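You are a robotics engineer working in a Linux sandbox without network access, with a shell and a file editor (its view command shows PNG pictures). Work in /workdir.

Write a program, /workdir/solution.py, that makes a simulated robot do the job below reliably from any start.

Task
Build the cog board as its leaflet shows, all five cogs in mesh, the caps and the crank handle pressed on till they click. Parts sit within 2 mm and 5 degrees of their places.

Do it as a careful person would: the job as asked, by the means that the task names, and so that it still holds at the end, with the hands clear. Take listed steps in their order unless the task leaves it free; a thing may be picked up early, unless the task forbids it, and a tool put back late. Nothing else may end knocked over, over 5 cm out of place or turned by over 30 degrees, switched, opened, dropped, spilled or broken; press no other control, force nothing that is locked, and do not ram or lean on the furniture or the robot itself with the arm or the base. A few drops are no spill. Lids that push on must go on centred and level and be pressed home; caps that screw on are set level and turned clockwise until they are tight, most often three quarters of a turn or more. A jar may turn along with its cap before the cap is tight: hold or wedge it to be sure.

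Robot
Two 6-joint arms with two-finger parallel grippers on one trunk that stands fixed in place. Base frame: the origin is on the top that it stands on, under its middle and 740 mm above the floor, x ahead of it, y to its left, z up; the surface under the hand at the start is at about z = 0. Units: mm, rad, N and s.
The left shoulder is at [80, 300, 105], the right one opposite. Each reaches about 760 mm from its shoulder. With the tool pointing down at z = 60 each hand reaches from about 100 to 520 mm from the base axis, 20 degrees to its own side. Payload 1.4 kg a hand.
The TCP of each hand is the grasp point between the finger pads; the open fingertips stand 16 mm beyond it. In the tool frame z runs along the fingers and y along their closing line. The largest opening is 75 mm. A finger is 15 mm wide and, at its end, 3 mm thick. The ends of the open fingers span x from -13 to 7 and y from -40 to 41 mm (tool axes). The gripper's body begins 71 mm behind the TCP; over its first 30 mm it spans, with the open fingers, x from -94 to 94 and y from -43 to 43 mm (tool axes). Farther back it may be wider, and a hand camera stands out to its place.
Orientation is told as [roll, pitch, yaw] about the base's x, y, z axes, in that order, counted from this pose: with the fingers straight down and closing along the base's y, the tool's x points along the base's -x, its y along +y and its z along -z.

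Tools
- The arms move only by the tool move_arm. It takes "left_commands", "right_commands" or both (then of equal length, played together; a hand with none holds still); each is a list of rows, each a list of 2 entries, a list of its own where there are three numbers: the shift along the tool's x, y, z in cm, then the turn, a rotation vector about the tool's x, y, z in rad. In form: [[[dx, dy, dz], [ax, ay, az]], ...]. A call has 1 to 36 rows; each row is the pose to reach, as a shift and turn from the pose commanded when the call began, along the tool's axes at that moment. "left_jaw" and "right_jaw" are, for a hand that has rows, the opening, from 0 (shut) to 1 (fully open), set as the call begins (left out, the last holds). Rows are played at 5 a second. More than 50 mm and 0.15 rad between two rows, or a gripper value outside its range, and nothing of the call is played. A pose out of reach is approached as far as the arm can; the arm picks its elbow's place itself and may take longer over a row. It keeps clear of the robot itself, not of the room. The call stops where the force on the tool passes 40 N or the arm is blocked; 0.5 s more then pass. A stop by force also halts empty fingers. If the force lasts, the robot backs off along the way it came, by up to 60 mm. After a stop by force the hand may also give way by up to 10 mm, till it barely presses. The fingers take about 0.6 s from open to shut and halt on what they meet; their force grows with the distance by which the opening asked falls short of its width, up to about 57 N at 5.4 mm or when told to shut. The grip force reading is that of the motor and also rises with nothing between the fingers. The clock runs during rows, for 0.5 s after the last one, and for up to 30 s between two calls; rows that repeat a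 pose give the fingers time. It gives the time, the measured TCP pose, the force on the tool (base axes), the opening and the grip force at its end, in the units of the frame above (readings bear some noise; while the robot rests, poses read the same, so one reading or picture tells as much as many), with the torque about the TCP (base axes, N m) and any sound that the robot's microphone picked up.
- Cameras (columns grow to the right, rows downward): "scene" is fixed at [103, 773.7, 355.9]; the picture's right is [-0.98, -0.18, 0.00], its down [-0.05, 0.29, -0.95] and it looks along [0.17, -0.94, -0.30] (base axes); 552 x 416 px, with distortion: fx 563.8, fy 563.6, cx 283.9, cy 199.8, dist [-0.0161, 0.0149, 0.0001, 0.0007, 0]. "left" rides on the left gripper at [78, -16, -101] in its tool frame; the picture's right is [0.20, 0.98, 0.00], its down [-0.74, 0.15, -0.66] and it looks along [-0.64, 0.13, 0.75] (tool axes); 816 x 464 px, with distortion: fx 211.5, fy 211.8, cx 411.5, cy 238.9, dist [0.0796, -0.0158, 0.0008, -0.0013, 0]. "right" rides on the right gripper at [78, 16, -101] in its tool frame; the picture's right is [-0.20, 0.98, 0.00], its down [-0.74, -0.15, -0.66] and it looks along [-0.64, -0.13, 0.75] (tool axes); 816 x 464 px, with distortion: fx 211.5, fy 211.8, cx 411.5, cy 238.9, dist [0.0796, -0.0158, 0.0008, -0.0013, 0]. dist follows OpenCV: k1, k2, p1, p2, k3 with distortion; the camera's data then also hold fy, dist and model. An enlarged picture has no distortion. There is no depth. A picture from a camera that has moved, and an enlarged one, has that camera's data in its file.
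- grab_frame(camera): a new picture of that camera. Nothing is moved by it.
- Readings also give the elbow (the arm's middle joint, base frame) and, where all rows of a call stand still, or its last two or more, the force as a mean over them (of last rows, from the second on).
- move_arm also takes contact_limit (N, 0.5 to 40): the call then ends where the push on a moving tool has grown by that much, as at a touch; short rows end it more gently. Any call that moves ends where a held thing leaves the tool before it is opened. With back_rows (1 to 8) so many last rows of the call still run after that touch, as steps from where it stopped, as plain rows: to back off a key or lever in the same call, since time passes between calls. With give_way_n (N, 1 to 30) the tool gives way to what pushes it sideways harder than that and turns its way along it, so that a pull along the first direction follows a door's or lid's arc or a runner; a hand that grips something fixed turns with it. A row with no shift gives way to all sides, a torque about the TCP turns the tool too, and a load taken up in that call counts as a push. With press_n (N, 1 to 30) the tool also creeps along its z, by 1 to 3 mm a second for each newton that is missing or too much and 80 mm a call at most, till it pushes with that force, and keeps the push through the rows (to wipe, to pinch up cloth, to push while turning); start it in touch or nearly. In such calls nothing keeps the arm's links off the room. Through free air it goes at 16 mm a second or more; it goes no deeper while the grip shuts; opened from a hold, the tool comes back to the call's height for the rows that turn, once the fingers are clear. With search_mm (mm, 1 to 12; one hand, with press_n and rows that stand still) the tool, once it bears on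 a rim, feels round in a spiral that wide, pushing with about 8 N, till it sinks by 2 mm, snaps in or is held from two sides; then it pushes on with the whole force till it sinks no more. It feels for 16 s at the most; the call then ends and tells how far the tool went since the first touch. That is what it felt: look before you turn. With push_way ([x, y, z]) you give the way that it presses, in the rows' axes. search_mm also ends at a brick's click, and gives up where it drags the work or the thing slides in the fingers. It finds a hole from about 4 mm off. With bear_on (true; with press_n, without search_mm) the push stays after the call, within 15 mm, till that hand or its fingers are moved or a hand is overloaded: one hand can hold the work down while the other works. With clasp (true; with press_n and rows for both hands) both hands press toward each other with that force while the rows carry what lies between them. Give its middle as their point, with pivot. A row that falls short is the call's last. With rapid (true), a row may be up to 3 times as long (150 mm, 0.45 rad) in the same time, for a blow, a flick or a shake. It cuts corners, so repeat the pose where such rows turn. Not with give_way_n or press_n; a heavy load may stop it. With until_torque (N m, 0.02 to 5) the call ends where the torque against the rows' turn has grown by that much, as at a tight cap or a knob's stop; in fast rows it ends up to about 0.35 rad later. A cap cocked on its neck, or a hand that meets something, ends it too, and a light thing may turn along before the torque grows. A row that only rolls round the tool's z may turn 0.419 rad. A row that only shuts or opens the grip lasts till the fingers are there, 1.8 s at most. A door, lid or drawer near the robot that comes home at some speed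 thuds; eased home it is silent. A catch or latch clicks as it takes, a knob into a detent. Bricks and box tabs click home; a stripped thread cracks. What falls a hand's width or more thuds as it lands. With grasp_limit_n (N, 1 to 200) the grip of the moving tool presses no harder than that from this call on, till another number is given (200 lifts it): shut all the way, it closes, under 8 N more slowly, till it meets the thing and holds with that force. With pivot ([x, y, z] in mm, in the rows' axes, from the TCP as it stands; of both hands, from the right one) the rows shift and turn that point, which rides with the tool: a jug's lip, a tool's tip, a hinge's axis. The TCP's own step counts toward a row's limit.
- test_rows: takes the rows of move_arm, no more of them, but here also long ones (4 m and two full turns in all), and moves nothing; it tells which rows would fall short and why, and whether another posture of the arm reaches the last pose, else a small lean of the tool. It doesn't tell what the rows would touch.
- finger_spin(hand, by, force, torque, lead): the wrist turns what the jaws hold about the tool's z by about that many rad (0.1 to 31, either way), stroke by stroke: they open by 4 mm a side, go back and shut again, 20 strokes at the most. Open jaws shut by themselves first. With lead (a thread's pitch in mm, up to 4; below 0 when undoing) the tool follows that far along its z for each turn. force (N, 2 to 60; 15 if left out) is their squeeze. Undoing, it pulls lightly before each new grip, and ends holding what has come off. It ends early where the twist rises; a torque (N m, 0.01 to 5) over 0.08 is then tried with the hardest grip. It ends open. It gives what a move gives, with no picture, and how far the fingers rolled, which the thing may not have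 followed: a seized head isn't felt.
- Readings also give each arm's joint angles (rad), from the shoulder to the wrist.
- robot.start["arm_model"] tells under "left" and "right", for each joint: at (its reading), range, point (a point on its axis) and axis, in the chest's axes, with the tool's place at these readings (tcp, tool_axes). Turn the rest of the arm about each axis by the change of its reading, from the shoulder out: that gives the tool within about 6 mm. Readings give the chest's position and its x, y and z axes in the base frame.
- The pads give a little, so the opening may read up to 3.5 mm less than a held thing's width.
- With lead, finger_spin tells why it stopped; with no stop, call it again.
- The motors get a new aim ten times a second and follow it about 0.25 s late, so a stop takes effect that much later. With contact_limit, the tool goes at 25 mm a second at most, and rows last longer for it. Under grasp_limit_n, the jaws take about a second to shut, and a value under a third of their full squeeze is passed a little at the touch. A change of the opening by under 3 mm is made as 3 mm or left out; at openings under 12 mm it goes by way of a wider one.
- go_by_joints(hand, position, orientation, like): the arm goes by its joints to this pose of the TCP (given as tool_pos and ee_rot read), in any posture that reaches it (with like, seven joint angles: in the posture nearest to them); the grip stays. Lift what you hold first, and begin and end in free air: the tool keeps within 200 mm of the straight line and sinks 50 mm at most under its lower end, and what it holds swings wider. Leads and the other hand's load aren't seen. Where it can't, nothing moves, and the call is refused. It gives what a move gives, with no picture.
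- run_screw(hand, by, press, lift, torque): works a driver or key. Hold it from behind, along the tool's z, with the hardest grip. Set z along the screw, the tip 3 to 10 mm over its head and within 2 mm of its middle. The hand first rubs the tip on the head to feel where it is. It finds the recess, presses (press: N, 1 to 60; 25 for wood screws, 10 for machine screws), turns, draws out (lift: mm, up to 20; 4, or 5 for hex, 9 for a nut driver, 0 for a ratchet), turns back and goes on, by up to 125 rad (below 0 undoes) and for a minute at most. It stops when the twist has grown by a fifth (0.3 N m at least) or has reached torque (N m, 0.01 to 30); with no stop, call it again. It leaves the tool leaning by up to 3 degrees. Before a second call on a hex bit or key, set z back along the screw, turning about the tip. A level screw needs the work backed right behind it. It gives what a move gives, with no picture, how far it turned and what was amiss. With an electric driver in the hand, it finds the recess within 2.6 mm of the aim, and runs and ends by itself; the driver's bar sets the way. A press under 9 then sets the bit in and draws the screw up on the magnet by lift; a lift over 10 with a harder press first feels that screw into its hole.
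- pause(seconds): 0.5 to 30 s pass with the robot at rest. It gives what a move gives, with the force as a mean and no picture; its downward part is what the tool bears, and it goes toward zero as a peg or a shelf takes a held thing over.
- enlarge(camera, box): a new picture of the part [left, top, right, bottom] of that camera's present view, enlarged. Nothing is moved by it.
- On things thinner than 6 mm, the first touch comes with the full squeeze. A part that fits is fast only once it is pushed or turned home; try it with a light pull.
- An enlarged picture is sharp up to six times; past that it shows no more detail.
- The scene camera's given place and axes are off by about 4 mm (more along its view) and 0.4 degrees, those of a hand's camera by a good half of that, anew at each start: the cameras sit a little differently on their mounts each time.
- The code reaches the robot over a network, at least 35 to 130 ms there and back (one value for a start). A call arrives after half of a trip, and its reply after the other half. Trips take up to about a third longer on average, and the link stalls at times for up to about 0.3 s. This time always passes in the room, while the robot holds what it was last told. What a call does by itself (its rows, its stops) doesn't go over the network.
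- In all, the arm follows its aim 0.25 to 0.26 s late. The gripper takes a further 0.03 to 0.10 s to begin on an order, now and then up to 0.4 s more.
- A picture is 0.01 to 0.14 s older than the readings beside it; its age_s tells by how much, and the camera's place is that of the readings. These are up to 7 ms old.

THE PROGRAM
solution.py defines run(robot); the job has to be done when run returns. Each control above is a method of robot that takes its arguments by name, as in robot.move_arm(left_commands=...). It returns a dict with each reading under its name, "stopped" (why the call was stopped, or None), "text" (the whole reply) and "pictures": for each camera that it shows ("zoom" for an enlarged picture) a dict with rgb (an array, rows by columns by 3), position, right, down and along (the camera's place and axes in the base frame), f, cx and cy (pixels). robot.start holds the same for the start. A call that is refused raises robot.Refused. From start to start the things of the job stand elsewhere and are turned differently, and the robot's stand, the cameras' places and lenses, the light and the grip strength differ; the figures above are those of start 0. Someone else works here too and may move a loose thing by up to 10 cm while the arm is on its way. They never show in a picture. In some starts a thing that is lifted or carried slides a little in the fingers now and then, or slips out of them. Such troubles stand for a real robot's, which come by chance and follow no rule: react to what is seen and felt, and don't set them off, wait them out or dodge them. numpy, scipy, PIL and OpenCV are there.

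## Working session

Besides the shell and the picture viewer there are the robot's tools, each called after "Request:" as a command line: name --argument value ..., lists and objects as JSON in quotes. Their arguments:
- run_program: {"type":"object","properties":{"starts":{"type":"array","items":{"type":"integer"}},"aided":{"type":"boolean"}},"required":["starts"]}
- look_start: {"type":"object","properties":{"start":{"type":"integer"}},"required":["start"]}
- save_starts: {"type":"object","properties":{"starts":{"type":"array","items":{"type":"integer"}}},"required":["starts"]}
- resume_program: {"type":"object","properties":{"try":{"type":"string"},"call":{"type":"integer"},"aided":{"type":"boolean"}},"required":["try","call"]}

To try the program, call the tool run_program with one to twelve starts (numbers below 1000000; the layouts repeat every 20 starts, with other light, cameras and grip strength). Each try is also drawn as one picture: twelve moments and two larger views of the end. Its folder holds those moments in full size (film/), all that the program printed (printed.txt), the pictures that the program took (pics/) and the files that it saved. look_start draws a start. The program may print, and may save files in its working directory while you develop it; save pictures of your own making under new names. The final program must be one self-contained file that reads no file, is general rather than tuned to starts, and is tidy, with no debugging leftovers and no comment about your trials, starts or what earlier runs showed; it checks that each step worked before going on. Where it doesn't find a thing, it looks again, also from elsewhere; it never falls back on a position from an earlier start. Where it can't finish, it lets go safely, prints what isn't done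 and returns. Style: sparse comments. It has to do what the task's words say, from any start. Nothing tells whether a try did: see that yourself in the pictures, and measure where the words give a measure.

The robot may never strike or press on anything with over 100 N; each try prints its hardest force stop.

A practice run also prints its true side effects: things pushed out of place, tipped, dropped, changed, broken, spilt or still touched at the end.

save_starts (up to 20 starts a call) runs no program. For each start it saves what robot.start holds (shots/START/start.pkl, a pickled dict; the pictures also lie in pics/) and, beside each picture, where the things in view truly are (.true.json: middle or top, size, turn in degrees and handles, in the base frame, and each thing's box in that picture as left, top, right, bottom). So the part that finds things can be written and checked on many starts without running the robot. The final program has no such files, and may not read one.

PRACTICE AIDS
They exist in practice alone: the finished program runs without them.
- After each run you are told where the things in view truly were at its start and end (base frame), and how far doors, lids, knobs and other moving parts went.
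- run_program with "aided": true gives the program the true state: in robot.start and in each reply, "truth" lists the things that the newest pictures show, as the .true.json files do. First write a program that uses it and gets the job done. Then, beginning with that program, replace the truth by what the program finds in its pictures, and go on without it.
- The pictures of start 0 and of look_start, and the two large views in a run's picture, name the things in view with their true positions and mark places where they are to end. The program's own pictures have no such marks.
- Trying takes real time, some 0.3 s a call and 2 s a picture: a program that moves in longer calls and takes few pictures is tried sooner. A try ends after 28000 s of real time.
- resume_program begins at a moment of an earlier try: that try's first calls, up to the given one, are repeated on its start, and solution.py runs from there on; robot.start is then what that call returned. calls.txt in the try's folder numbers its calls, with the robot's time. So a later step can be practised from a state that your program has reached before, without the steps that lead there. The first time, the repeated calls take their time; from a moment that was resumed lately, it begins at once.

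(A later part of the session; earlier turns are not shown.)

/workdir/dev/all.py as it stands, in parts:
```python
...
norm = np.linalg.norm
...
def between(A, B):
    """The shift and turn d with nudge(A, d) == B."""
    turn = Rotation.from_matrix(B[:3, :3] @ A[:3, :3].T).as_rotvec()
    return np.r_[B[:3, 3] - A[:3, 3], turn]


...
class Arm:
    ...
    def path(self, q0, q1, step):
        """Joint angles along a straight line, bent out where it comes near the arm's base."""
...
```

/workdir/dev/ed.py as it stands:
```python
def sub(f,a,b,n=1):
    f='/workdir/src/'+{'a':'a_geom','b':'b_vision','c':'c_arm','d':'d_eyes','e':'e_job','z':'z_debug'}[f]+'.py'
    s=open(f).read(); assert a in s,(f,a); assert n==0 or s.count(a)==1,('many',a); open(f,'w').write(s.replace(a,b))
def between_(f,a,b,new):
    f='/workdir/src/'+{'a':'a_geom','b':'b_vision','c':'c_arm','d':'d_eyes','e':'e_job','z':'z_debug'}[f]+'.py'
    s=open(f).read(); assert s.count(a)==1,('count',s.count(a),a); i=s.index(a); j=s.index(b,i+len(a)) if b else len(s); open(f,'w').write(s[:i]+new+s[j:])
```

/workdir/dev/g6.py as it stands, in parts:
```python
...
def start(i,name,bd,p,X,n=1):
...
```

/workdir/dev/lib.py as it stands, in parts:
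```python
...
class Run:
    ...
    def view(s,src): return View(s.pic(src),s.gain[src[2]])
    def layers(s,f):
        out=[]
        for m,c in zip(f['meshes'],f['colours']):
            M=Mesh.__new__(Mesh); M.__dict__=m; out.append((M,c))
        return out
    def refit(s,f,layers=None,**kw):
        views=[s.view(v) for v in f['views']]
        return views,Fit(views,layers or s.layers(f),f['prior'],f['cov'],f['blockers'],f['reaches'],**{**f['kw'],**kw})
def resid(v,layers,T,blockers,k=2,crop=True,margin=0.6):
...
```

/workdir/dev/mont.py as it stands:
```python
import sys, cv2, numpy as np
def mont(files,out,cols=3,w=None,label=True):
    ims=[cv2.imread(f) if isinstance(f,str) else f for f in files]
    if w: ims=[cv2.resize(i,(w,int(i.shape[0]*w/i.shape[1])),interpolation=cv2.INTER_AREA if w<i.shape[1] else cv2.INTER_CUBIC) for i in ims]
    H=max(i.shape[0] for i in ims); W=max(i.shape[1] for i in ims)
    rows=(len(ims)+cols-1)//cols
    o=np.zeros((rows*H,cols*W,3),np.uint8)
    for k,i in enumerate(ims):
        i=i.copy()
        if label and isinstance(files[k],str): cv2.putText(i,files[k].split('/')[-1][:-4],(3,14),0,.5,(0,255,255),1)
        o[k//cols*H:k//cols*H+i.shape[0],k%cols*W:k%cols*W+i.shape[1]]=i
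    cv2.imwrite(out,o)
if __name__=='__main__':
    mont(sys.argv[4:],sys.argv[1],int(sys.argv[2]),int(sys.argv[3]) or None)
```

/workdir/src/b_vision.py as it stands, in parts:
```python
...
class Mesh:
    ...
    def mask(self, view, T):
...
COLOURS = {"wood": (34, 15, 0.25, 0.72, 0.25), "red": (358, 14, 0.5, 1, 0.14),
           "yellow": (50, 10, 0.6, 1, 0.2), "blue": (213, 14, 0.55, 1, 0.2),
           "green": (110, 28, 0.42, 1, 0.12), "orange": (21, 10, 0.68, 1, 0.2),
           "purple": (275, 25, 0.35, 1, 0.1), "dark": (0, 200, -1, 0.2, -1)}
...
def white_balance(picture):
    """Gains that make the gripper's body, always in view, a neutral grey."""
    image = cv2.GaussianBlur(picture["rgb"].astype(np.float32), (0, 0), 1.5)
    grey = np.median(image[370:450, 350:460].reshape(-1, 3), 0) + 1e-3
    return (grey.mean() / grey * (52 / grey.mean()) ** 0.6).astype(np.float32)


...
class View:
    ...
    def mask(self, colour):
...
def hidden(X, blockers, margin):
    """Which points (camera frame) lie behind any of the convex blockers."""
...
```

```bash
cd /workdir; d=runs/023_start105; awk '/TESTDROP red/{f=1} /===== yellow/{f=0} f' $d/log.txt | cut -c1-150 | grep -v "board" | grep -v "measure red cog 0.[0-7]" | head -36; echo; d=runs/023_start102; awk '/TESTDROP blue/{f=1} /===== green/{f=0} f' $d/log.txt | cut -c1-150 | grep -E "route|SETB|measure blue" | awk '!/measure blue cog 0.[0-3]/' | head -30;  awk '/TESTDROP cap/{f=1} /===== handle/{f=0} f' $d/log.txt | cut -c1-150 | grep -E "route|SETB|measure cap 0.9|=====" | head -20; cat runs/01[6-9]*/log.txt | grep "press.*snap" | awk '{print $4}' | sort -n | uniq -c
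```

```text
[48 70s] TESTDROP red cog [279.2   44.75 115.  ] 0
[50 73s] SETBACK test drop
[57 82s] route red cog 3.6 right 90 0.15 [294.86  42.91   2.3 ]
[61 93s] measure red cog 0.97 [485] [282.92  51.24  19.48] lean 14.8 [0.03 0.05 0.14]
[61 93s] measure red cog 0.97 [484] [282.92  51.24  19.48] lean 14.8 [0.03 0.05 0.14]
[61 93s] measure red cog 0.97 [484] [282.93  51.24  19.48] lean 14.8 [0.03 0.05 0.14]
[61 93s] measure red cog 0.97 [486] [282.92  51.24  19.47] lean 14.8 [0.03 0.05 0.14]
[61 93s] pin 5 [-0.29 -0.29  0.92]
[61 93s] route red cog 1.7 left 270 0.30 [282.92  51.24  19.47]
[65 105s] measure red cog 0.96 [664] [282.2   48.73  20.06] lean 14.7 [0.03 0.05 0.12]
[65 105s] measure red cog 0.96 [665] [282.21  48.73  20.07] lean 14.7 [0.03 0.05 0.12]
[65 105s] measure red cog 0.96 [666] [282.21  48.73  20.06] lean 14.7 [0.03 0.05 0.12]
[65 105s] measure red cog 0.96 [665] [282.21  48.73  20.07] lean 14.7 [0.03 0.05 0.12]
[65 105s] pin 5 [-0.5 -0.5  1. ]
[67 109s] measure red cog 0.98 [534] [283.45  48.37  19.64] lean 14.9 [0.03 0.03 0.1 ]
[70 112s] grip red cog 19.40 [-0.12 -0.14 29.04]
[73 120s] load red cog 0.29 [351] surprise 3.1 [-0.93  0.09  0.3   0.18  0.23  4.97] [0.08 0.1  0.3 ]
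[73 120s] load red cog 0.98 [379] surprise 1.9 [ 1.99  0.06 -0.19 -0.02 -1.9   8.97] [0.03 0.04 0.12]
[73 120s] SETBACK out of the left arm's reach
[80 133s] load red cog 0.98 [374] surprise 0.2 [-0.07  0.02  0.13  0.18  0.09 -0.  ] [0.03 0.04 0.12]
[80 133s] miss [ 1.4  -0.33 21.96]
[83 135s] load red cog 0.99 [412] surprise 0.2 [ 0.07 -0.02 -0.07  0.02  0.03  0.01] [0.03 0.04 0.11]
[83 135s] miss [ 0.83 -2.24 -4.15]
[87 139s] settled [-9.24 90.76 61.97] peg [-8.87 90.88]
[88 140s] dipped -1.6 [-0.2  1.8 -0.2]
[88 140s] engaged [-9.77 91.9  53.82]
[89 141s] lower 44.8 0.00 [-10.67  93.79  42.93] lean 0.6 [ 1.5 -2.4 -0.3]
[90 143s] lower 33.9 0.00 [-10.9   94.45  29.8 ] lean 0.4 [ 0.8 -3.9  0.3]
[91 144s] lower 20.8 0.00 [-10.76  94.3   22.38] lean 0.2 [ 0.9 -1.1  1.1]
[92 145s] lower 18.5 0.00 [-10.81  94.43  20.6 ] lean 0.1 [ 0.2 -2.3  5. ]
[97 150s] measure red cog 0.94 [670] [280.6  -38.87  20.83] lean 0.1 [0.03 0.05 0.14]
[97 150s] pin 0 [-0.5 -0.5  2. ]
[97 150s] seat red cog [-0.52 -0.13 -0.18] lean 0.1 turn -0.2

[98 141s] SETBACK test drop
[105 150s] route blue cog 1.9 left 45 -0.20 [365.72  52.51  12.04]
[108 156s] measure blue cog 0.97 [589] [358.63  52.33  16.82] lean 14.8 [0.03 0.05 0.16]
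[108 156s] measure blue cog 0.96 [587] [358.63  52.33  16.81] lean 14.8 [0.03 0.05 0.16]
[108 156s] measure blue cog 0.97 [589] [358.63  52.34  16.81] lean 14.8 [0.03 0.05 0.16]
[108 156s] route blue cog 1.7 left 270 0.30 [358.63  52.33  16.82]
[111 164s] SETBACK the blue cog is not where it was
[117 172s] route blue cog 3.0 left 30 -0.20 [362.98  56.35  11.97]
[120 177s] measure blue cog 0.96 [609] [358.96  51.87  16.88] lean 14.9 [0.03 0.05 0.15]
[120 177s] measure blue cog 0.96 [610] [358.96  51.87  16.88] lean 14.9 [0.03 0.05 0.15]
[120 177s] measure blue cog 0.96 [611] [358.96  51.87  16.87] lean 14.9 [0.03 0.05 0.15]
[120 177s] measure blue cog 0.96 [610] [358.95  51.87  16.88] lean 14.9 [0.03 0.05 0.15]
[120 177s] route blue cog 2.5 left 270 0.30 [358.96  51.87  16.87]
[123 185s] measure blue cog 0.97 [476] [358.2   49.47  18.18] lean 14.9 [0.04 0.05 0.16]
[125 188s] measure blue cog 0.96 [503] [357.95  51.27  17.12] lean 14.8 [0.03 0.03 0.12]
[140 210s] route blue cog 1.2 right 75 0.00 [130.    0.    2.3]
[143 222s] SETBACK the blue cog is not where it was
[156 239s] route blue cog 1.6 left 270 -0.20 [131.98  11.    11.85]
[158 242s] SETBACK the blue cog is not where it was
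[164 250s] route blue cog 1.4 right 120 0.00 [99.22 78.98  2.3 ]
[167 262s] SETBACK the blue cog is not where it was
[180 281s] route blue cog 1.8 right 150 0.00 [98.11 78.37  2.3 ]
[183 294s] SETBACK the blue cog is not where it was
[197 314s] route blue cog 2.4 left 285 0.42 [98.24 78.62  2.3 ]
[200 317s] measure blue cog 0.98 [514] [98.46 78.34  1.65] lean 0.3 [0.03 0.07 0.14]
[203 320s] measure blue cog 0.97 [400] [98.3  79.12  2.05] lean 0.4 [0.03 0.04 0.12]
[235 351s] measure blue cog 0.96 [475] [ 279.31 -146.91   21.05] lean 0.2 [0.03 0.08 0.18]
[409 564s] SETBACK test drop
[416 572s] route cap 0.4 left 90 0.00 [104.74 467.54   2.  ]
[419 577s] SETBACK the cap is not where it was
[423 584s] route cap 0.9 left 60 0.15 [424.52 470.65   2.  ]
[426 586s] SETBACK the cap is not where it was
[430 593s] route cap 1.3 right 330 0.00 [ 362.58 -502.4     2.  ]
[434 596s] measure cap 0.96 [129] [ 358.03 -499.56    5.18] lean 0.2 [0.07 0.28 0.63]
[436 599s] measure cap 0.95 [177] [ 358.68 -499.27    5.01] lean 0.2 [0.05 0.07 0.31]
[457 623s] ===== cap over the orange cog
[488 681s] route cap 16.7 right 300 0.30 [ 378.07 -317.53   11.99]
[491 683s] measure cap 0.96 [127] [ 367.64 -311.4    12.9 ] lean 91.0 [0.06 0.7  1.9 ]
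[491 683s] measure cap 0.96 [127] [ 367.65 -311.07   13.46] lean 88.5 [0.1  0.55 1.58]
[491 683s] SETBACK the cap is out of reach
[526 748s] route cap 17.6 right 300 0.30 [ 377.85 -317.29   11.99]
[529 751s] measure cap 0.96 [125] [ 367.8  -311.29   12.12] lean 90.9 [0.07 0.61 1.65]
[529 751s] measure cap 0.96 [127] [ 367.61 -310.62   13.94] lean 88.2 [0.11 0.55 1.57]
[529 751s] SETBACK the cap is out of reach
[564 816s] route cap 18.5 right 300 0.30 [ 377.55 -317.32   11.99]
[567 819s] measure cap 0.96 [124] [ 367.6  -311.62   12.45] lean 90.7 [0.08 0.65 1.79]
[567 819s] measure cap 0.96 [126] [ 367.31 -310.73   14.8 ] lean 88.3 [0.11 0.52 1.55]
      9 10
    108 13
     25 16
     10 19
      7 22
      3 25
```

```bash
cd /workdir; d=runs/023_start102; awk -F'[[ ]' '($2>=108 && $2<=112) || ($2>=126 && $2<=144) || ($2>=156 && $2<=168)' $d/log.txt | cut -c1-140 | grep -v board | head -40; P=$d/pics; python3 dev/mont.py dev/m.png 3 520 $P/110_left.png $P/111_zoom.png $P/142_right.png $(ls $P/15[78]_left.png | head -1) $P/166_right.png $P/167_zoom.png
```

```text
[108 156s] measure blue cog 0.32 [589] [360.84  55.18   5.86] lean 1.4 [0.06 0.1  0.38]
[108 156s] measure blue cog 0.97 [589] [358.63  52.33  16.82] lean 14.8 [0.03 0.05 0.16]
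[108 156s] measure blue cog 0.96 [587] [358.63  52.33  16.81] lean 14.8 [0.03 0.05 0.16]
[108 156s] measure blue cog 0.38 [520] [358.18  54.78  16.45] lean 22.1 [0.05 0.13 0.43]
[108 156s] measure blue cog 0.97 [589] [358.63  52.34  16.81] lean 14.8 [0.03 0.05 0.16]
[108 156s] route blue cog 1.7 left 270 0.30 [358.63  52.33  16.82]
[111 164s] measure blue cog 0.15 [495] [364.31  34.36  -0.22] lean 0.2 [0.09 0.17 0.57]
[111 164s] measure blue cog 0.20 [412] [356.18  48.3   26.67] lean 29.0 [0.08 0.12 0.45]
[111 164s] measure blue cog 0.22 [456] [357.99  43.13  24.16] lean 28.6 [0.08 0.18 0.63]
[111 164s] measure blue cog 0.31 [472] [354.64  51.59  31.66] lean 15.6 [0.05 0.09 0.4 ]
[111 164s] measure blue cog 0.19 [457] [364.37  41.13  15.99] lean 22.6 [0.07 0.17 0.59]
[111 164s] SETBACK the blue cog is not where it was
[128 192s] grip blue cog 19.20 [ 1.77  0.25 30.01]
[133 196s] spot [130.    0.    2.3] lean 0.00 slant 0.04
[135 203s] load blue cog 0.13 [370] surprise 1.0 [ 0.76 -0.01  0.08 -0.07 -0.1   1.2 ] [0.13 0.14 0.62]
[135 203s] load blue cog 0.99 [375] surprise 2.2 [ 1.77  0.02 -0.94 -0.35 -0.2  -9.99] [0.03 0.04 0.13]
[137 206s] rest [129.46   1.27   2.02] lean 0.3 [ 0.6 -1.1  6.7]
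[140 210s] route blue cog 1.2 right 75 0.00 [130.    0.    2.3]
[143 222s] SETBACK the blue cog is not where it was
[156 239s] route blue cog 1.6 left 270 -0.20 [131.98  11.    11.85]
[158 242s] SETBACK the blue cog is not where it was
[164 250s] route blue cog 1.4 right 120 0.00 [99.22 78.98  2.3 ]
[167 262s] SETBACK the blue cog is not where it wasls: cannot access 'runs/023_start102/pics/15[78]_left.png': No such file or directory
[ WARN:0@0.033] global loadsave.cpp:275 findDecoder imread_('runs/023_start102/pics/142_right.png'): can't open/read file: check file path/integrity
[ WARN:0@0.033] global loadsave.cpp:275 findDecoder imread_('runs/023_start102/pics/166_right.png'): can't open/read file: check file path/integrity
[ WARN:0@0.033] global loadsave.cpp:275 findDecoder imread_('runs/023_start102/pics/167_zoom.png'): can't open/read file: check file path/integrity
Traceback (most recent call last):
  File "/workdir/dev/mont.py", line 14, in <module>
    mont(sys.argv[4:],sys.argv[1],int(sys.argv[2]),int(sys.argv[3]) or None)
    ~~~~^^^^^^^^^^^^^^^^^^^^^^^^^^^^^^^^^^^^^^^^^^^^^^^^^^^^^^^^^^^^^^^^^^^^
  File "/workdir/dev/mont.py", line 4, in mont
    if w: ims=[cv2.resize(i,(w,int(i.shape[0]*w/i.shape[1])),interpolation=cv2.INTER_AREA if w<i.shape[1] else cv2.INTER_CUBIC) for i in ims]
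                                   ^^^^^^^
AttributeError: 'NoneType' object has no attribute 'shape'
```

View /workdir/dev/m.png

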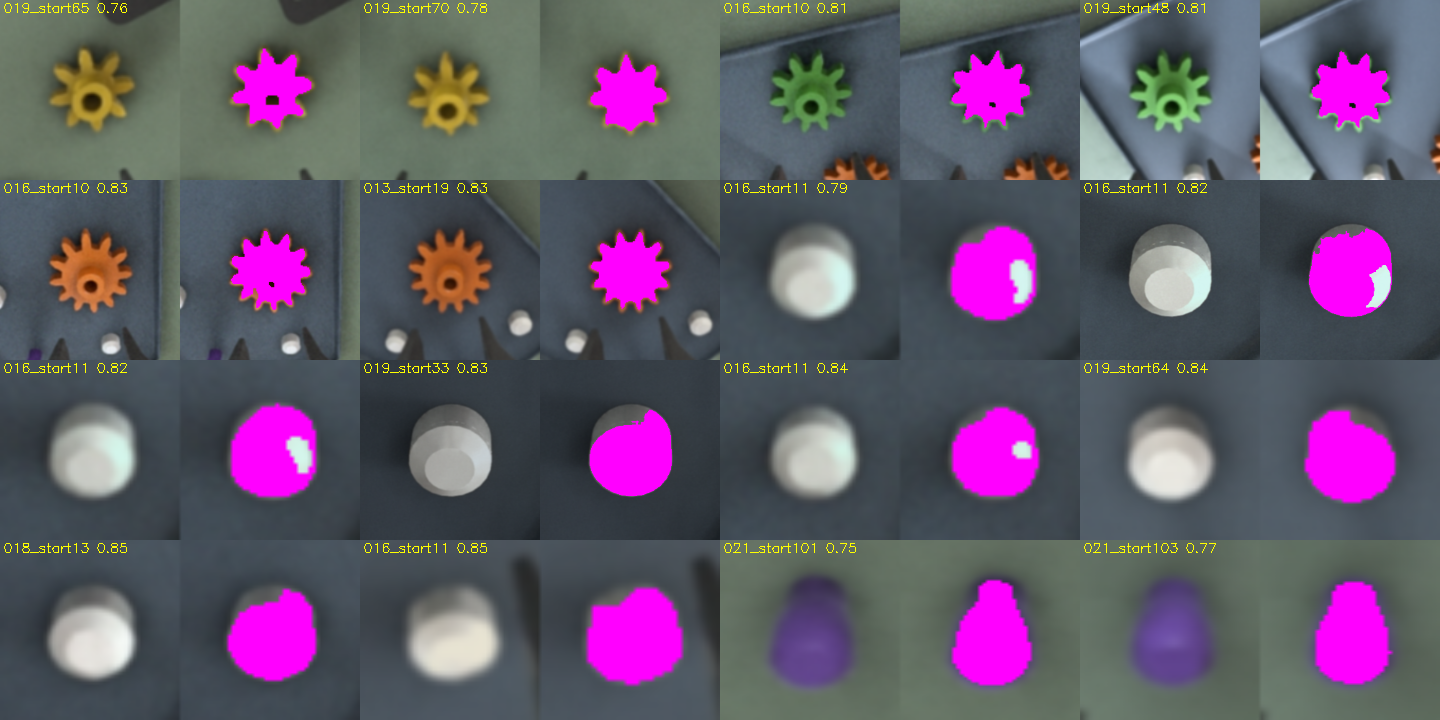

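```bash
cd /workdir/dev; cat > pic.py <<'EOF'
"""pic.py RUN n n n ...: montage of the pictures of these calls (1-based; the nearest earlier picture), with masks if COL is set"""
from lib import *
import os
R=Run(sys.argv[1]); fs=[]
for n in map(int,sys.argv[2:]):
    k=n-1
    while R.calls[k][0] not in('grab_frame','enlarge'): k-=1
    cam=R.calls[k][1]['camera']; v=R.view((k,'zoom' if R.calls[k][0]=='enlarge' else cam,cam))
    im=np.clip(v.image,0,255).astype(np.uint8)[...,::-1].copy()
    if os.environ.get('COL'):
        cv2.drawContours(im,cv2.findContours((v.mask(os.environ['COL'])>0).astype(np.uint8),cv2.RETR_LIST,cv2.CHAIN_APPROX_NONE)[0],-1,(255,0,255),1)
    fs.append('/tmp/c%d_%s.png'%(k+1,cam)); cv2.imwrite(fs[-1],im)
mont(fs,'m.png',3,520)
EOF
COL=blue python3 pic.py 023_start102 110 111 143 158 167 183
```

```text
(no output)
```

View /workdir/dev/m.png

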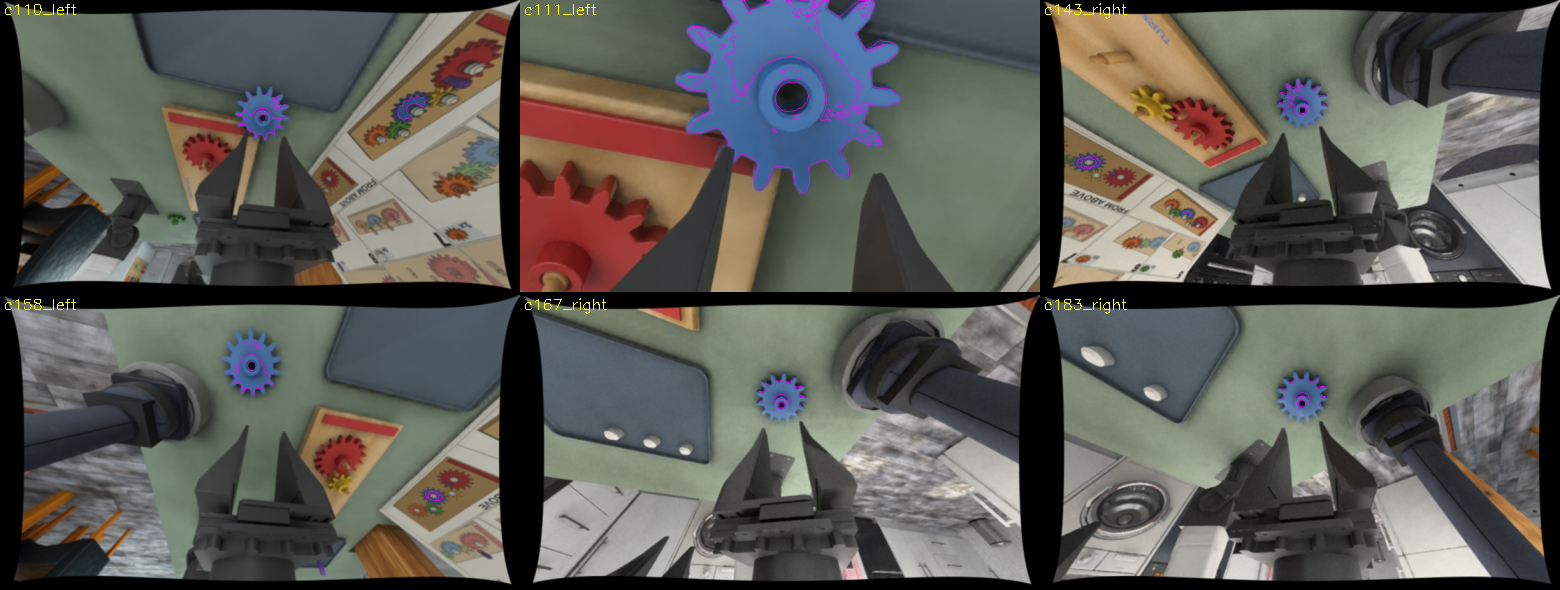

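```bash
cd /workdir/dev; cat > t15.py <<'EOF'
from lib import *
import os
# crops of every accepted fit of a part (loose, held, seated), newest run of each start
seen=set(); rows=[]
for d in sorted(glob.glob('../runs/0*'),reverse=True):
    name=os.path.basename(d); st=name.split('start')[1]
    if (st in seen and not name.startswith('02')) or not os.path.exists(d+'/fits.pkl'): continue
    R=Run.__new__(Run); R.start,R.calls=pickle.load(open(d+'/rec.pkl','rb')); R.fits=pickle.load(open(d+'/fits.pkl','rb'))
    R.gain={k:white_balance(R.start['pictures'][k]) for k in ('left','right')}
    seen.add(st); done=set()
    for f in R.fits:
        if f['quality']<0.75 or f['who'] not in('measure','see_load') or (f['n'],f['colours'][0]) in done: continue
        done.add((f['n'],f['colours'][0])); src=f['views'][-1]; mesh,c=R.layers(f)[0]
        if c=='white': continue
        v=R.view(src); m=mesh.mask(v,f['pose'])
        inner=cv2.erode(m,np.ones((7,7),np.uint8))&v.valid; outer=cv2.dilate(m,np.ones((31,31),np.uint8))&(1-cv2.dilate(m,np.ones((7,7),np.uint8)))&v.valid
        px=[]
        for mm in (inner,outer):
            yy,xx=np.nonzero(mm); k=np.random.choice(len(yy),min(800,len(yy)),replace=False); yy,xx=yy[k],xx[k]
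            X=np.c_[(np.c_[xx,yy]-v.centre)/v.f,np.ones(len(xx))]*f['pose'][2,3]
            free=~hidden(X,f['blockers'],2); px.append(np.stack([a[yy[free],xx[free]] for a in v.hsv],1))
        rows.append((name,f['n'],c,f['by'],*px))
pickle.dump(rows,open('hsv.pkl','wb')); print(len(rows))
EOF
python3 t15.py; cat > t16.py <<'EOF'
from lib import *
rows=pickle.load(open('hsv.pkl','rb'))
R=Run('023_start102')
for n in (111,143,158,167,183):
    k=n-1
    while R.calls[k][0] not in('grab_frame','enlarge'): k-=1
    cam=R.calls[k][1]['camera']; v=R.view((k,'zoom' if R.calls[k][0]=='enlarge' else cam,cam)); h,s,val=v.hsv
    m=(np.abs(h-213)<14)&(s>0.42)&(val>0.4); print(n,np.percentile(s[m],[10,50,90]),np.percentile(val[m],[10,50,90]),end=' ')
print()
for c in ('red','yellow','blue','green','orange','purple'):
    hue,sp,low,_,val=COLOURS[c]; A=[]
    for name,n,cc,by,I,O in rows:
        if cc!=c or len(I)<100: continue
        def sat(P): return np.where((np.abs((P[:,0]-hue+180)%360-180)<sp)&(P[:,2]>val),P[:,1]/(1-np.clip(P[:,2]-.65,0,.35)),0)
        si=sat(I); A.append((np.percentile(si[si>0],10),np.percentile(sat(O),90),by in('study_thing','see_thing','take'),by=='see_seat'))
    A=np.array(A); l=A[:,2]>0; b=A[:,3]>0
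    print(c,low,len(A),'own10%',np.percentile(A[:,0],[0,1,5,50]),'bg90% loose',np.percentile(A[l,1],[50,95,99,100]),'seated',np.percentile(A[b,1],[50,95,100]) if b.any() else '')
EOF
python3 t16.py
```

```text
1813
111 [0.52 0.55 0.6 ] [0.54 0.64 0.69] 143 [0.48 0.53 0.57] [0.42 0.57 0.65] 158 [0.5  0.55 0.58] [0.48 0.59 0.63] 167 [0.45 0.48 0.52] [0.5  0.62 0.67] 183 [0.44 0.49 0.53] [0.48 0.59 0.65] 
red 0.5 456 own10% [0.35 0.4  0.5  0.6 ] bg90% loose [0.   0.   0.6  0.65] seated [0.   0.57 0.67]
yellow 0.6 329 own10% [0.32 0.52 0.61 0.72] bg90% loose [0.   0.   0.28 0.3 ] seated [0. 0. 0.]
blue 0.55 300 own10% [0.32 0.42 0.49 0.58] bg90% loose [0.26 0.31 0.32 0.33] seated [0. 0. 0.]
green 0.42 271 own10% [0.26 0.28 0.38 0.49] bg90% loose [0.   0.22 0.23 0.23] seated [0. 0. 0.]
orange 0.68 221 own10% [0.54 0.56 0.66 0.76] bg90% loose [0.   0.   0.55 0.56] seated [0.54 0.56 0.59]
purple 0.35 206 own10% [0.24 0.25 0.32 0.43] bg90% loose [0. 0. 0. 0.] seated [0. 0. 0.]
```

```bash
cd /workdir/dev; cat > /tmp/p.py <<'EOF'
import sys; sys.path.insert(0,'/workdir/dev')
from ed import *
between_('b','COLOURS = {','BRUSH =','''COLOURS = {"wood": (34, 15, 0.25, 0.72, 0.25), "red": (358, 14, 0.42, 1, 0.14),
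           "yellow": (50, 10, 0.5, 1, 0.2), "blue": (213, 14, 0.42, 1, 0.2),
           "green": (110, 28, 0.35, 1, 0.12), "orange": (21, 10, 0.64, 1, 0.2),
           "purple": (275, 25, 0.26, 1, 0.1), "dark": (0, 200, -1, 0.2, -1)}
''')
EOF
python3 /tmp/p.py; cat > t17.py <<'EOF'
from lib import *
import os
A={}; bad=[]
for d in sorted(glob.glob('../runs/01[6-9]*')+glob.glob('../runs/02[3]*')):
    name=os.path.basename(d)
    if not os.path.exists(d+'/fits.pkl'): continue
    R=Run.__new__(Run); R.start,R.calls=pickle.load(open(d+'/rec.pkl','rb')); R.fits=pickle.load(open(d+'/fits.pkl','rb'))
    R.gain={k:white_balance(R.start['pictures'][k]) for k in ('left','right')}
    for k,f in enumerate(R.fits):
        if f['quality']<0.55 or f['who'] not in('measure','see_load','fit_board') or (f['who']=='fit_board' and k%4): continue
        v,fit=R.refit(f); dd=between(f['pose'],fit.pose)
        A.setdefault((f['colours'][0],f['by'] if f['who']=='measure' else f['who']),[]).append((fit.quality-f['quality'],norm(dd[:3]),fit.quality))
        if fit.quality<f['quality']-0.08 or norm(dd[:3])>1.2: bad.append((name,f['n'],f['colours'][0],f['by'],round(f['quality'],2),round(fit.quality,2),round(norm(dd[:3]),1)))
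for k,a in sorted(A.items()):
    a=np.array(a); print(k,len(a),'dq',np.percentile(a[:,0],[0,50,100]),'dp',np.percentile(a[:,1],[50,95,100]),'minq %.2f'%a[:,2].min())
print(len(bad),[tuple(map(str,b)) for b in bad[:20]])
EOF
time python3 t17.py; python3 t11.py | cut -c1-60
```

```text
('blue', 'see_load') 76 dq [-0.01  0.    0.01] dp [0.01 0.03 0.07] minq 0.97
('blue', 'see_seat') 86 dq [-0.02  0.    0.4 ] dp [0.04 1.49 1.91] minq 0.89
('blue', 'see_thing') 27 dq [-0.    0.    0.03] dp [0.01 0.05 0.07] minq 0.91
('blue', 'study_thing') 13 dq [-0.  0.  0.] dp [0.02 0.04 0.05] minq 0.96
('blue', 'take') 33 dq [-0.01  0.    0.03] dp [0.01 0.07 0.07] minq 0.90
('board', 'fit_board') 407 dq [-0.01  0.    0.02] dp [0.   0.02 0.24] minq 0.58
('green', 'see_load') 67 dq [-0.04  0.    0.02] dp [0.02 0.14 0.33] minq 0.93
('green', 'see_seat') 65 dq [-0.01  0.    0.06] dp [0.01 0.2  0.85] minq 0.64
('green', 'see_thing') 29 dq [0.   0.05 0.11] dp [0.11 0.46 0.78] minq 0.95
('green', 'study_thing') 5 dq [0.   0.02 0.04] dp [0.1  0.22 0.25] minq 0.94
('green', 'take') 32 dq [-0.03  0.01  0.07] dp [0.07 0.45 0.77] minq 0.92
('orange', 'see_load') 63 dq [-0.01  0.    0.03] dp [0.03 0.12 0.17] minq 0.94
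('orange', 'see_seat') 31 dq [-0.01  0.01  0.05] dp [0.08 0.24 0.32] minq 0.95
('orange', 'see_thing') 29 dq [-0.    0.03  0.12] dp [0.04 0.23 0.39] minq 0.96
('orange', 'study_thing') 9 dq [-0.    0.02  0.03] dp [0.09 0.17 0.18] minq 0.86
('orange', 'take') 32 dq [-0.03  0.    0.06] dp [0.02 0.11 0.18] minq 0.91
('purple', 'see_load') 66 dq [-0.16  0.    0.02] dp [0.03 0.1  0.2 ] minq 0.80
('purple', 'see_thing') 29 dq [-0.03  0.    0.03] dp [0.03 0.45 0.76] minq 0.94
('purple', 'study_thing') 24 dq [-0.08  0.    0.02] dp [0.14 0.41 0.6 ] minq 0.60
('purple', 'take') 37 dq [-0.01  0.    0.02] dp [0.03 0.15 0.18] minq 0.92
('red', 'see_load') 65 dq [-0.01  0.    0.01] dp [0.01 0.04 0.08] minq 0.93
('red', 'see_seat') 160 dq [-0.02  0.    0.04] dp [0.02 0.1  0.22] minq 0.84
('red', 'see_thing') 58 dq [-0.    0.    0.04] dp [0.01 0.06 0.14] minq 0.96
('red', 'study_thing') 16 dq [-0.    0.    0.01] dp [0.01 0.03 0.03] minq 0.96
('red', 'take') 34 dq [-0.02  0.    0.02] dp [0.01 0.04 0.09] minq 0.96
('white', 'see_load') 322 dq [0.   0.   0.01] dp [0.   0.   0.01] minq 0.58
('white', 'see_thing') 139 dq [-0.01  0.    0.  ] dp [0.   0.01 0.03] minq 0.93
('white', 'study_thing') 69 dq [0. 0. 0.] dp [0. 0. 0.] minq 0.55
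('white', 'take') 158 dq [-0.01  0.    0.02] dp [0.   0.   0.09] minq 0.72
('yellow', 'see_load') 71 dq [-0.02  0.    0.04] dp [0.02 0.08 0.17] minq 0.94
('yellow', 'see_seat') 105 dq [-0.01  0.    0.06] dp [0.02 0.1  0.31] minq 0.67
('yellow', 'see_thing') 29 dq [0.   0.01 0.1 ] dp [0.05 0.7  2.11] minq 0.95
('yellow', 'study_thing') 5 dq [0.   0.   0.01] dp [0.05 0.37 0.44] minq 0.94
('yellow', 'take') 34 dq [-0.01  0.01  0.07] dp [0.06 0.4  0.44] minq 0.92
9 [('017_start1', '140', 'blue', 'see_seat', '0.59', '0.95', '1.7'), ('018_start13', '188', 'blue', 'see_seat', '0.56', '0.96', '1.4'), ('018_start17', '94', 'yellow', 'see_thing', '0.94', '0.98', '2.1'), ('018_start17', '163', 'blue', 'see_seat', '0.58', '0.95', '1.6'), ('018_start18', '148', 'blue', 'see_seat', '0.56', '0.96', '1.4'), ('018_start28', '148', 'blue', 'see_seat', '0.55', '0.96', '1.6'), ('019_start70', '181', 'blue', 'see_seat', '0.58', '0.95', '1.5'), ('019_start70', '184', 'blue', 'see_seat', '0.6', '0.94', '1.9'), ('023_start102', '830', 'purple', 'set_down', '0.96', '0.8', '0.0')]
red 162 [0.81 0.81 0.81 0.93 0.95] [('021/105', 119), ('021/
yellow 82 [0.81 0.81 0.82 0.87 0.92] [('019/62', 71), ('019/
blue 76 [0.92 0.92 0.93 0.94 0.96] [('020/102', 126), ('020/
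green 84 [0.88 0.88 0.88 0.89 0.93] [('019/48', 149), ('017/
orange 78 [0.86 0.86 0.87 0.87 0.91] [('016/10', 198), ('019
white 384 [0.79 0.84 0.86 0.88 0.95] [('016/11', 286), ('016
purple 84 [0.85 0.86 0.88 0.92 0.96] [('021/101', 433), ('01
real	2m11.303s
user	2m11.347s
sys	0m2.934s
```

```bash
cd /workdir/dev; cat > t18.py <<'EOF'
from lib import *
import os
C=[]
for d in sorted(glob.glob('../runs/01[6-9]*')+glob.glob('../runs/02[3]*')):
    name=os.path.basename(d)
    if not os.path.exists(d+'/fits.pkl'): continue
    F=pickle.load(open(d+'/fits.pkl','rb')); R=None
    for f in F:
        key=(f['colours'][0],f['by'] if f['who']=='measure' else f['who'])
        if f['quality']<0.8 and key[1] in('see_seat','see_load','take') and key[0]!='blue' and not (name.startswith('023') and f['quality']<0.4):
            R=R or Run(name); v,fit=R.refit(f)
            if fit.quality<0.8: C.append((fit.quality,name,f['n'],key,resid(v[-1],R.layers(f),fit.pose,f['blockers'],2)))
C.sort(key=lambda c:c[0]); print([(round(float(c[0]),2),c[1][1:3]+'/'+c[1][9:],c[2],c[3][0][:3]+c[3][1][-4:]) for c in C])
ims=[]
for q,name,n,key,im in C[:15]:
    s=min(300/im.shape[1],260/im.shape[0]); t=np.zeros((260,300,3),np.uint8); im=cv2.resize(im,None,fx=s,fy=s,interpolation=cv2.INTER_AREA)[:260,:300]; t[:im.shape[0],:im.shape[1]]=im
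    cv2.putText(t,'%s %d %s %.2f'%(name[1:3]+'/'+name[9:],n,key[1],q),(3,12),0,.45,(0,255,255)); ims.append(t)
ims+=[ims[0]*0]*(15-len(ims))
cv2.imwrite('m.png',np.vstack([np.hstack(ims[k:k+5]) for k in range(0,15,5)]))
EOF
python3 t18.py
```

```text
[(0.0, '16/10', 207, 'greseat'), (0.0, '16/10', 210, 'greseat'), (0.0, '16/11', 369, 'whitake'), (0.0, '16/15', 181, 'greseat'), (0.0, '16/15', 184, 'greseat'), (0.0, '16/9', 177, 'greseat'), (0.0, '16/9', 180, 'greseat'), (0.0, '17/1', 167, 'greseat'), (0.0, '17/1', 170, 'greseat'), (0.0, '17/3', 175, 'oratake'), (0.0, '17/3', 192, 'greseat'), (0.0, '17/3', 195, 'greseat'), (0.0, '17/6', 193, 'greseat'), (0.0, '18/13', 218, 'greseat'), (0.0, '18/14', 180, 'greseat'), (0.0, '18/17', 190, 'greseat'), (0.0, '18/18', 171, 'greseat'), (0.0, '18/18', 174, 'greseat'), (0.0, '18/28', 179, 'greseat'), (0.0, '18/28', 182, 'greseat'), (0.0, '19/48', 188, 'greseat'), (0.0, '19/48', 191, 'greseat'), (0.0, '19/63', 192, 'greseat'), (0.0, '19/63', 195, 'greseat'), (0.0, '19/67', 331, 'whitake'), (0.0, '19/69', 173, 'greseat'), (0.0, '19/69', 176, 'greseat'), (0.0, '19/70', 209, 'greseat'), (0.0, '19/70', 212, 'greseat'), (0.01, '19/33', 144, 'gretake'), (0.22, '17/2', 163, 'greload'), (0.29, '18/13', 221, 'greseat'), (0.3, '17/5', 142, 'greload'), (0.3, '23/100', 237, 'oraload'), (0.33, '17/2', 191, 'oraload'), (0.38, '18/39', 115, 'yelseat'), (0.39, '17/0', 86, 'yelload'), (0.48, '23/102', 276, 'greseat'), (0.55, '17/4', 174, 'greseat'), (0.58, '23/105', 304, 'whiload'), (0.64, '18/14', 183, 'greseat'), (0.67, '23/104', 113, 'yelseat'), (0.69, '17/4', 124, 'yelseat'), (0.7, '19/62', 172, 'oraload'), (0.71, '17/6', 196, 'greseat'), (0.71, '19/64', 117, 'yelseat'), (0.72, '23/105', 292, 'whitake'), (0.73, '19/33', 254, 'whiload'), (0.73,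 '19/48', 257, 'whiload'), (0.76, '19/69', 103, 'yelseat'), (0.77, '16/11', 237, 'greseat'), (0.77, '23/104', 110, 'yelseat'), (0.78, '18/28', 202, 'whitake'), (0.78, '19/63', 218, 'whitake'), (0.78, '19/63', 243, 'whitake'), (0.79, '17/4', 121, 'yelseat'), (0.79, '16/9', 231, 'whiload'), (0.8, '16/10', 263, 'whiload')]
```

View /workdir/dev/m.png

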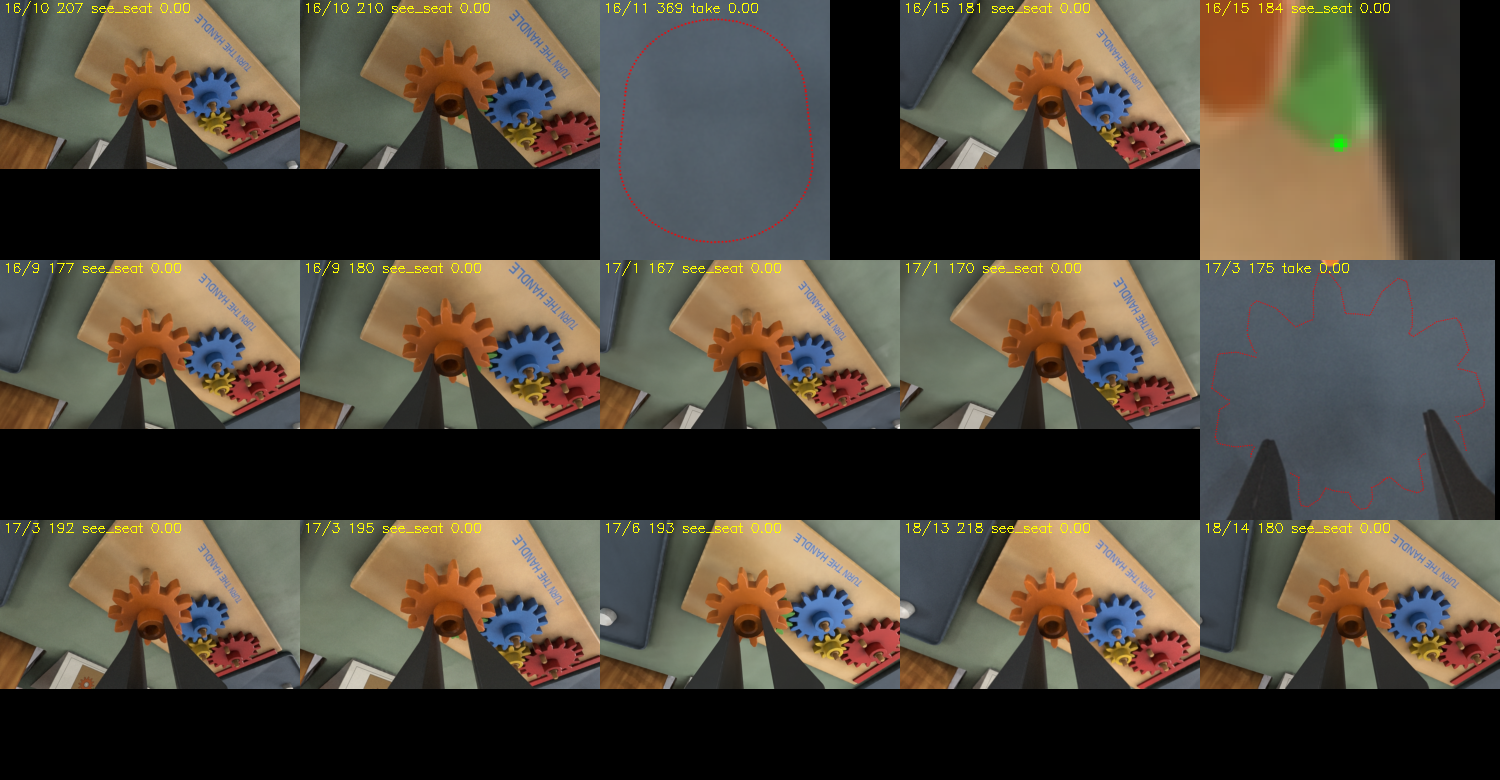

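```bash
cd /workdir; d=runs/023_start104; awk '/TESTDROP cap/{f=1} /===== handle/{f=0} f' $d/log.txt | cut -c1-150 | grep -E "route|SETB|measure cap 0.9|=====|spot|rest|grip" | uniq | head -30; grep things $d/log.txt | cut -c1-400; ls $d/film; cd dev; cat > t6.py <<'EOF'
from lib import *
R=Run('023_start104')
for k,(n,kw,o) in enumerate(R.calls):
    if o.get('stopped'): print(k+1,o['time_s'],o['stopped'][:90],o['right_tool_pos'],o['right_ee_rot'],o['right_elbow'],o['right_joint angles'])
EOF
python3 t6.py
```

```text
[316 420s] SETBACK test drop
[325 436s] route cap 18.0 right 270 -0.20 [ 450.14 -427.35   12.  ]
[329 442s] SETBACK the cap is not where it was
[337 456s] route cap 13.4 right 0 0.60 [ 456.84 -434.06   12.  ]
[338 460s] SETBACK the right arm fell short of its aim
[339 461s] SETBACK the right arm was stopped: out of reach
[343 467s] route cap 13.6 right 0 0.60 [ 456.84 -434.06   12.  ]
[344 470s] SETBACK the right arm was stopped: stopped in row 9 (right hand): the arm was blocked (forearm on something outside); the commanded pose is
[348 476s] route cap 13.7 right 0 0.60 [ 456.84 -434.06   12.  ]
[349 478s] SETBACK the right arm fell short of its aim
[353 484s] route cap 13.9 right 0 0.60 [ 456.84 -434.06   12.  ]
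[354 486s] SETBACK the right arm was stopped: stopped in row 9 (right hand): the arm was blocked (forearm on something outside); the commanded pose is
[358 492s] route cap 14.0 right 0 0.60 [ 456.84 -434.06   12.  ]
[359 495s] SETBACK the right arm was stopped: stopped in row 9 (right hand): the arm was blocked (forearm on something outside); the commanded pose is
[36 48s] things red 1.08 281 54 | whi 0.63 400 421 | whi 1.08 252 136 | whi 1.12 312 144 | whi 1.11 372 144 | whi 1.09 442 -476 | blu 0.90 403 48 | yel 0.80 281 -599 | ora 0.84 358 -494 | whi 0.96 375 -584 | pur 0.81 456 -564 | gre 0.88 114 -504
00_0s.png
01_38s.png
02_81s.png
03_118s.png
04_166s.png
05_234s.png
06_364s.png
07_506s.png
08_661s.png
09_775s.png
10_918s.png
11_1046s.png
344 469.5 stopped in row 9 (right hand): the arm was blocked (forearm on something outside); the com [414.0, -424.0, 126.2] [0.035, -0.005, -0.028] [221.0, -353.2, 322.0] [-0.319, 0.604, 0.0, 1.03, 1.513, 1.536, -0.29]
354 486.5 stopped in row 9 (right hand): the arm was blocked (forearm on something outside); the com [424.6, -426.3, 118.1] [0.021, -0.068, -0.051] [215.9, -351.9, 325.9] [-0.321, 0.578, 0.0, 1.096, 1.408, 1.532, -0.269]
359 494.7 stopped in row 9 (right hand): the arm was blocked (forearm on something outside); the com [424.1, -426.1, 117.6] [0.023, -0.064, -0.049] [215.7, -352.2, 325.9] [-0.319, 0.578, 0.0, 1.1, 1.408, 1.532, -0.271]
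```

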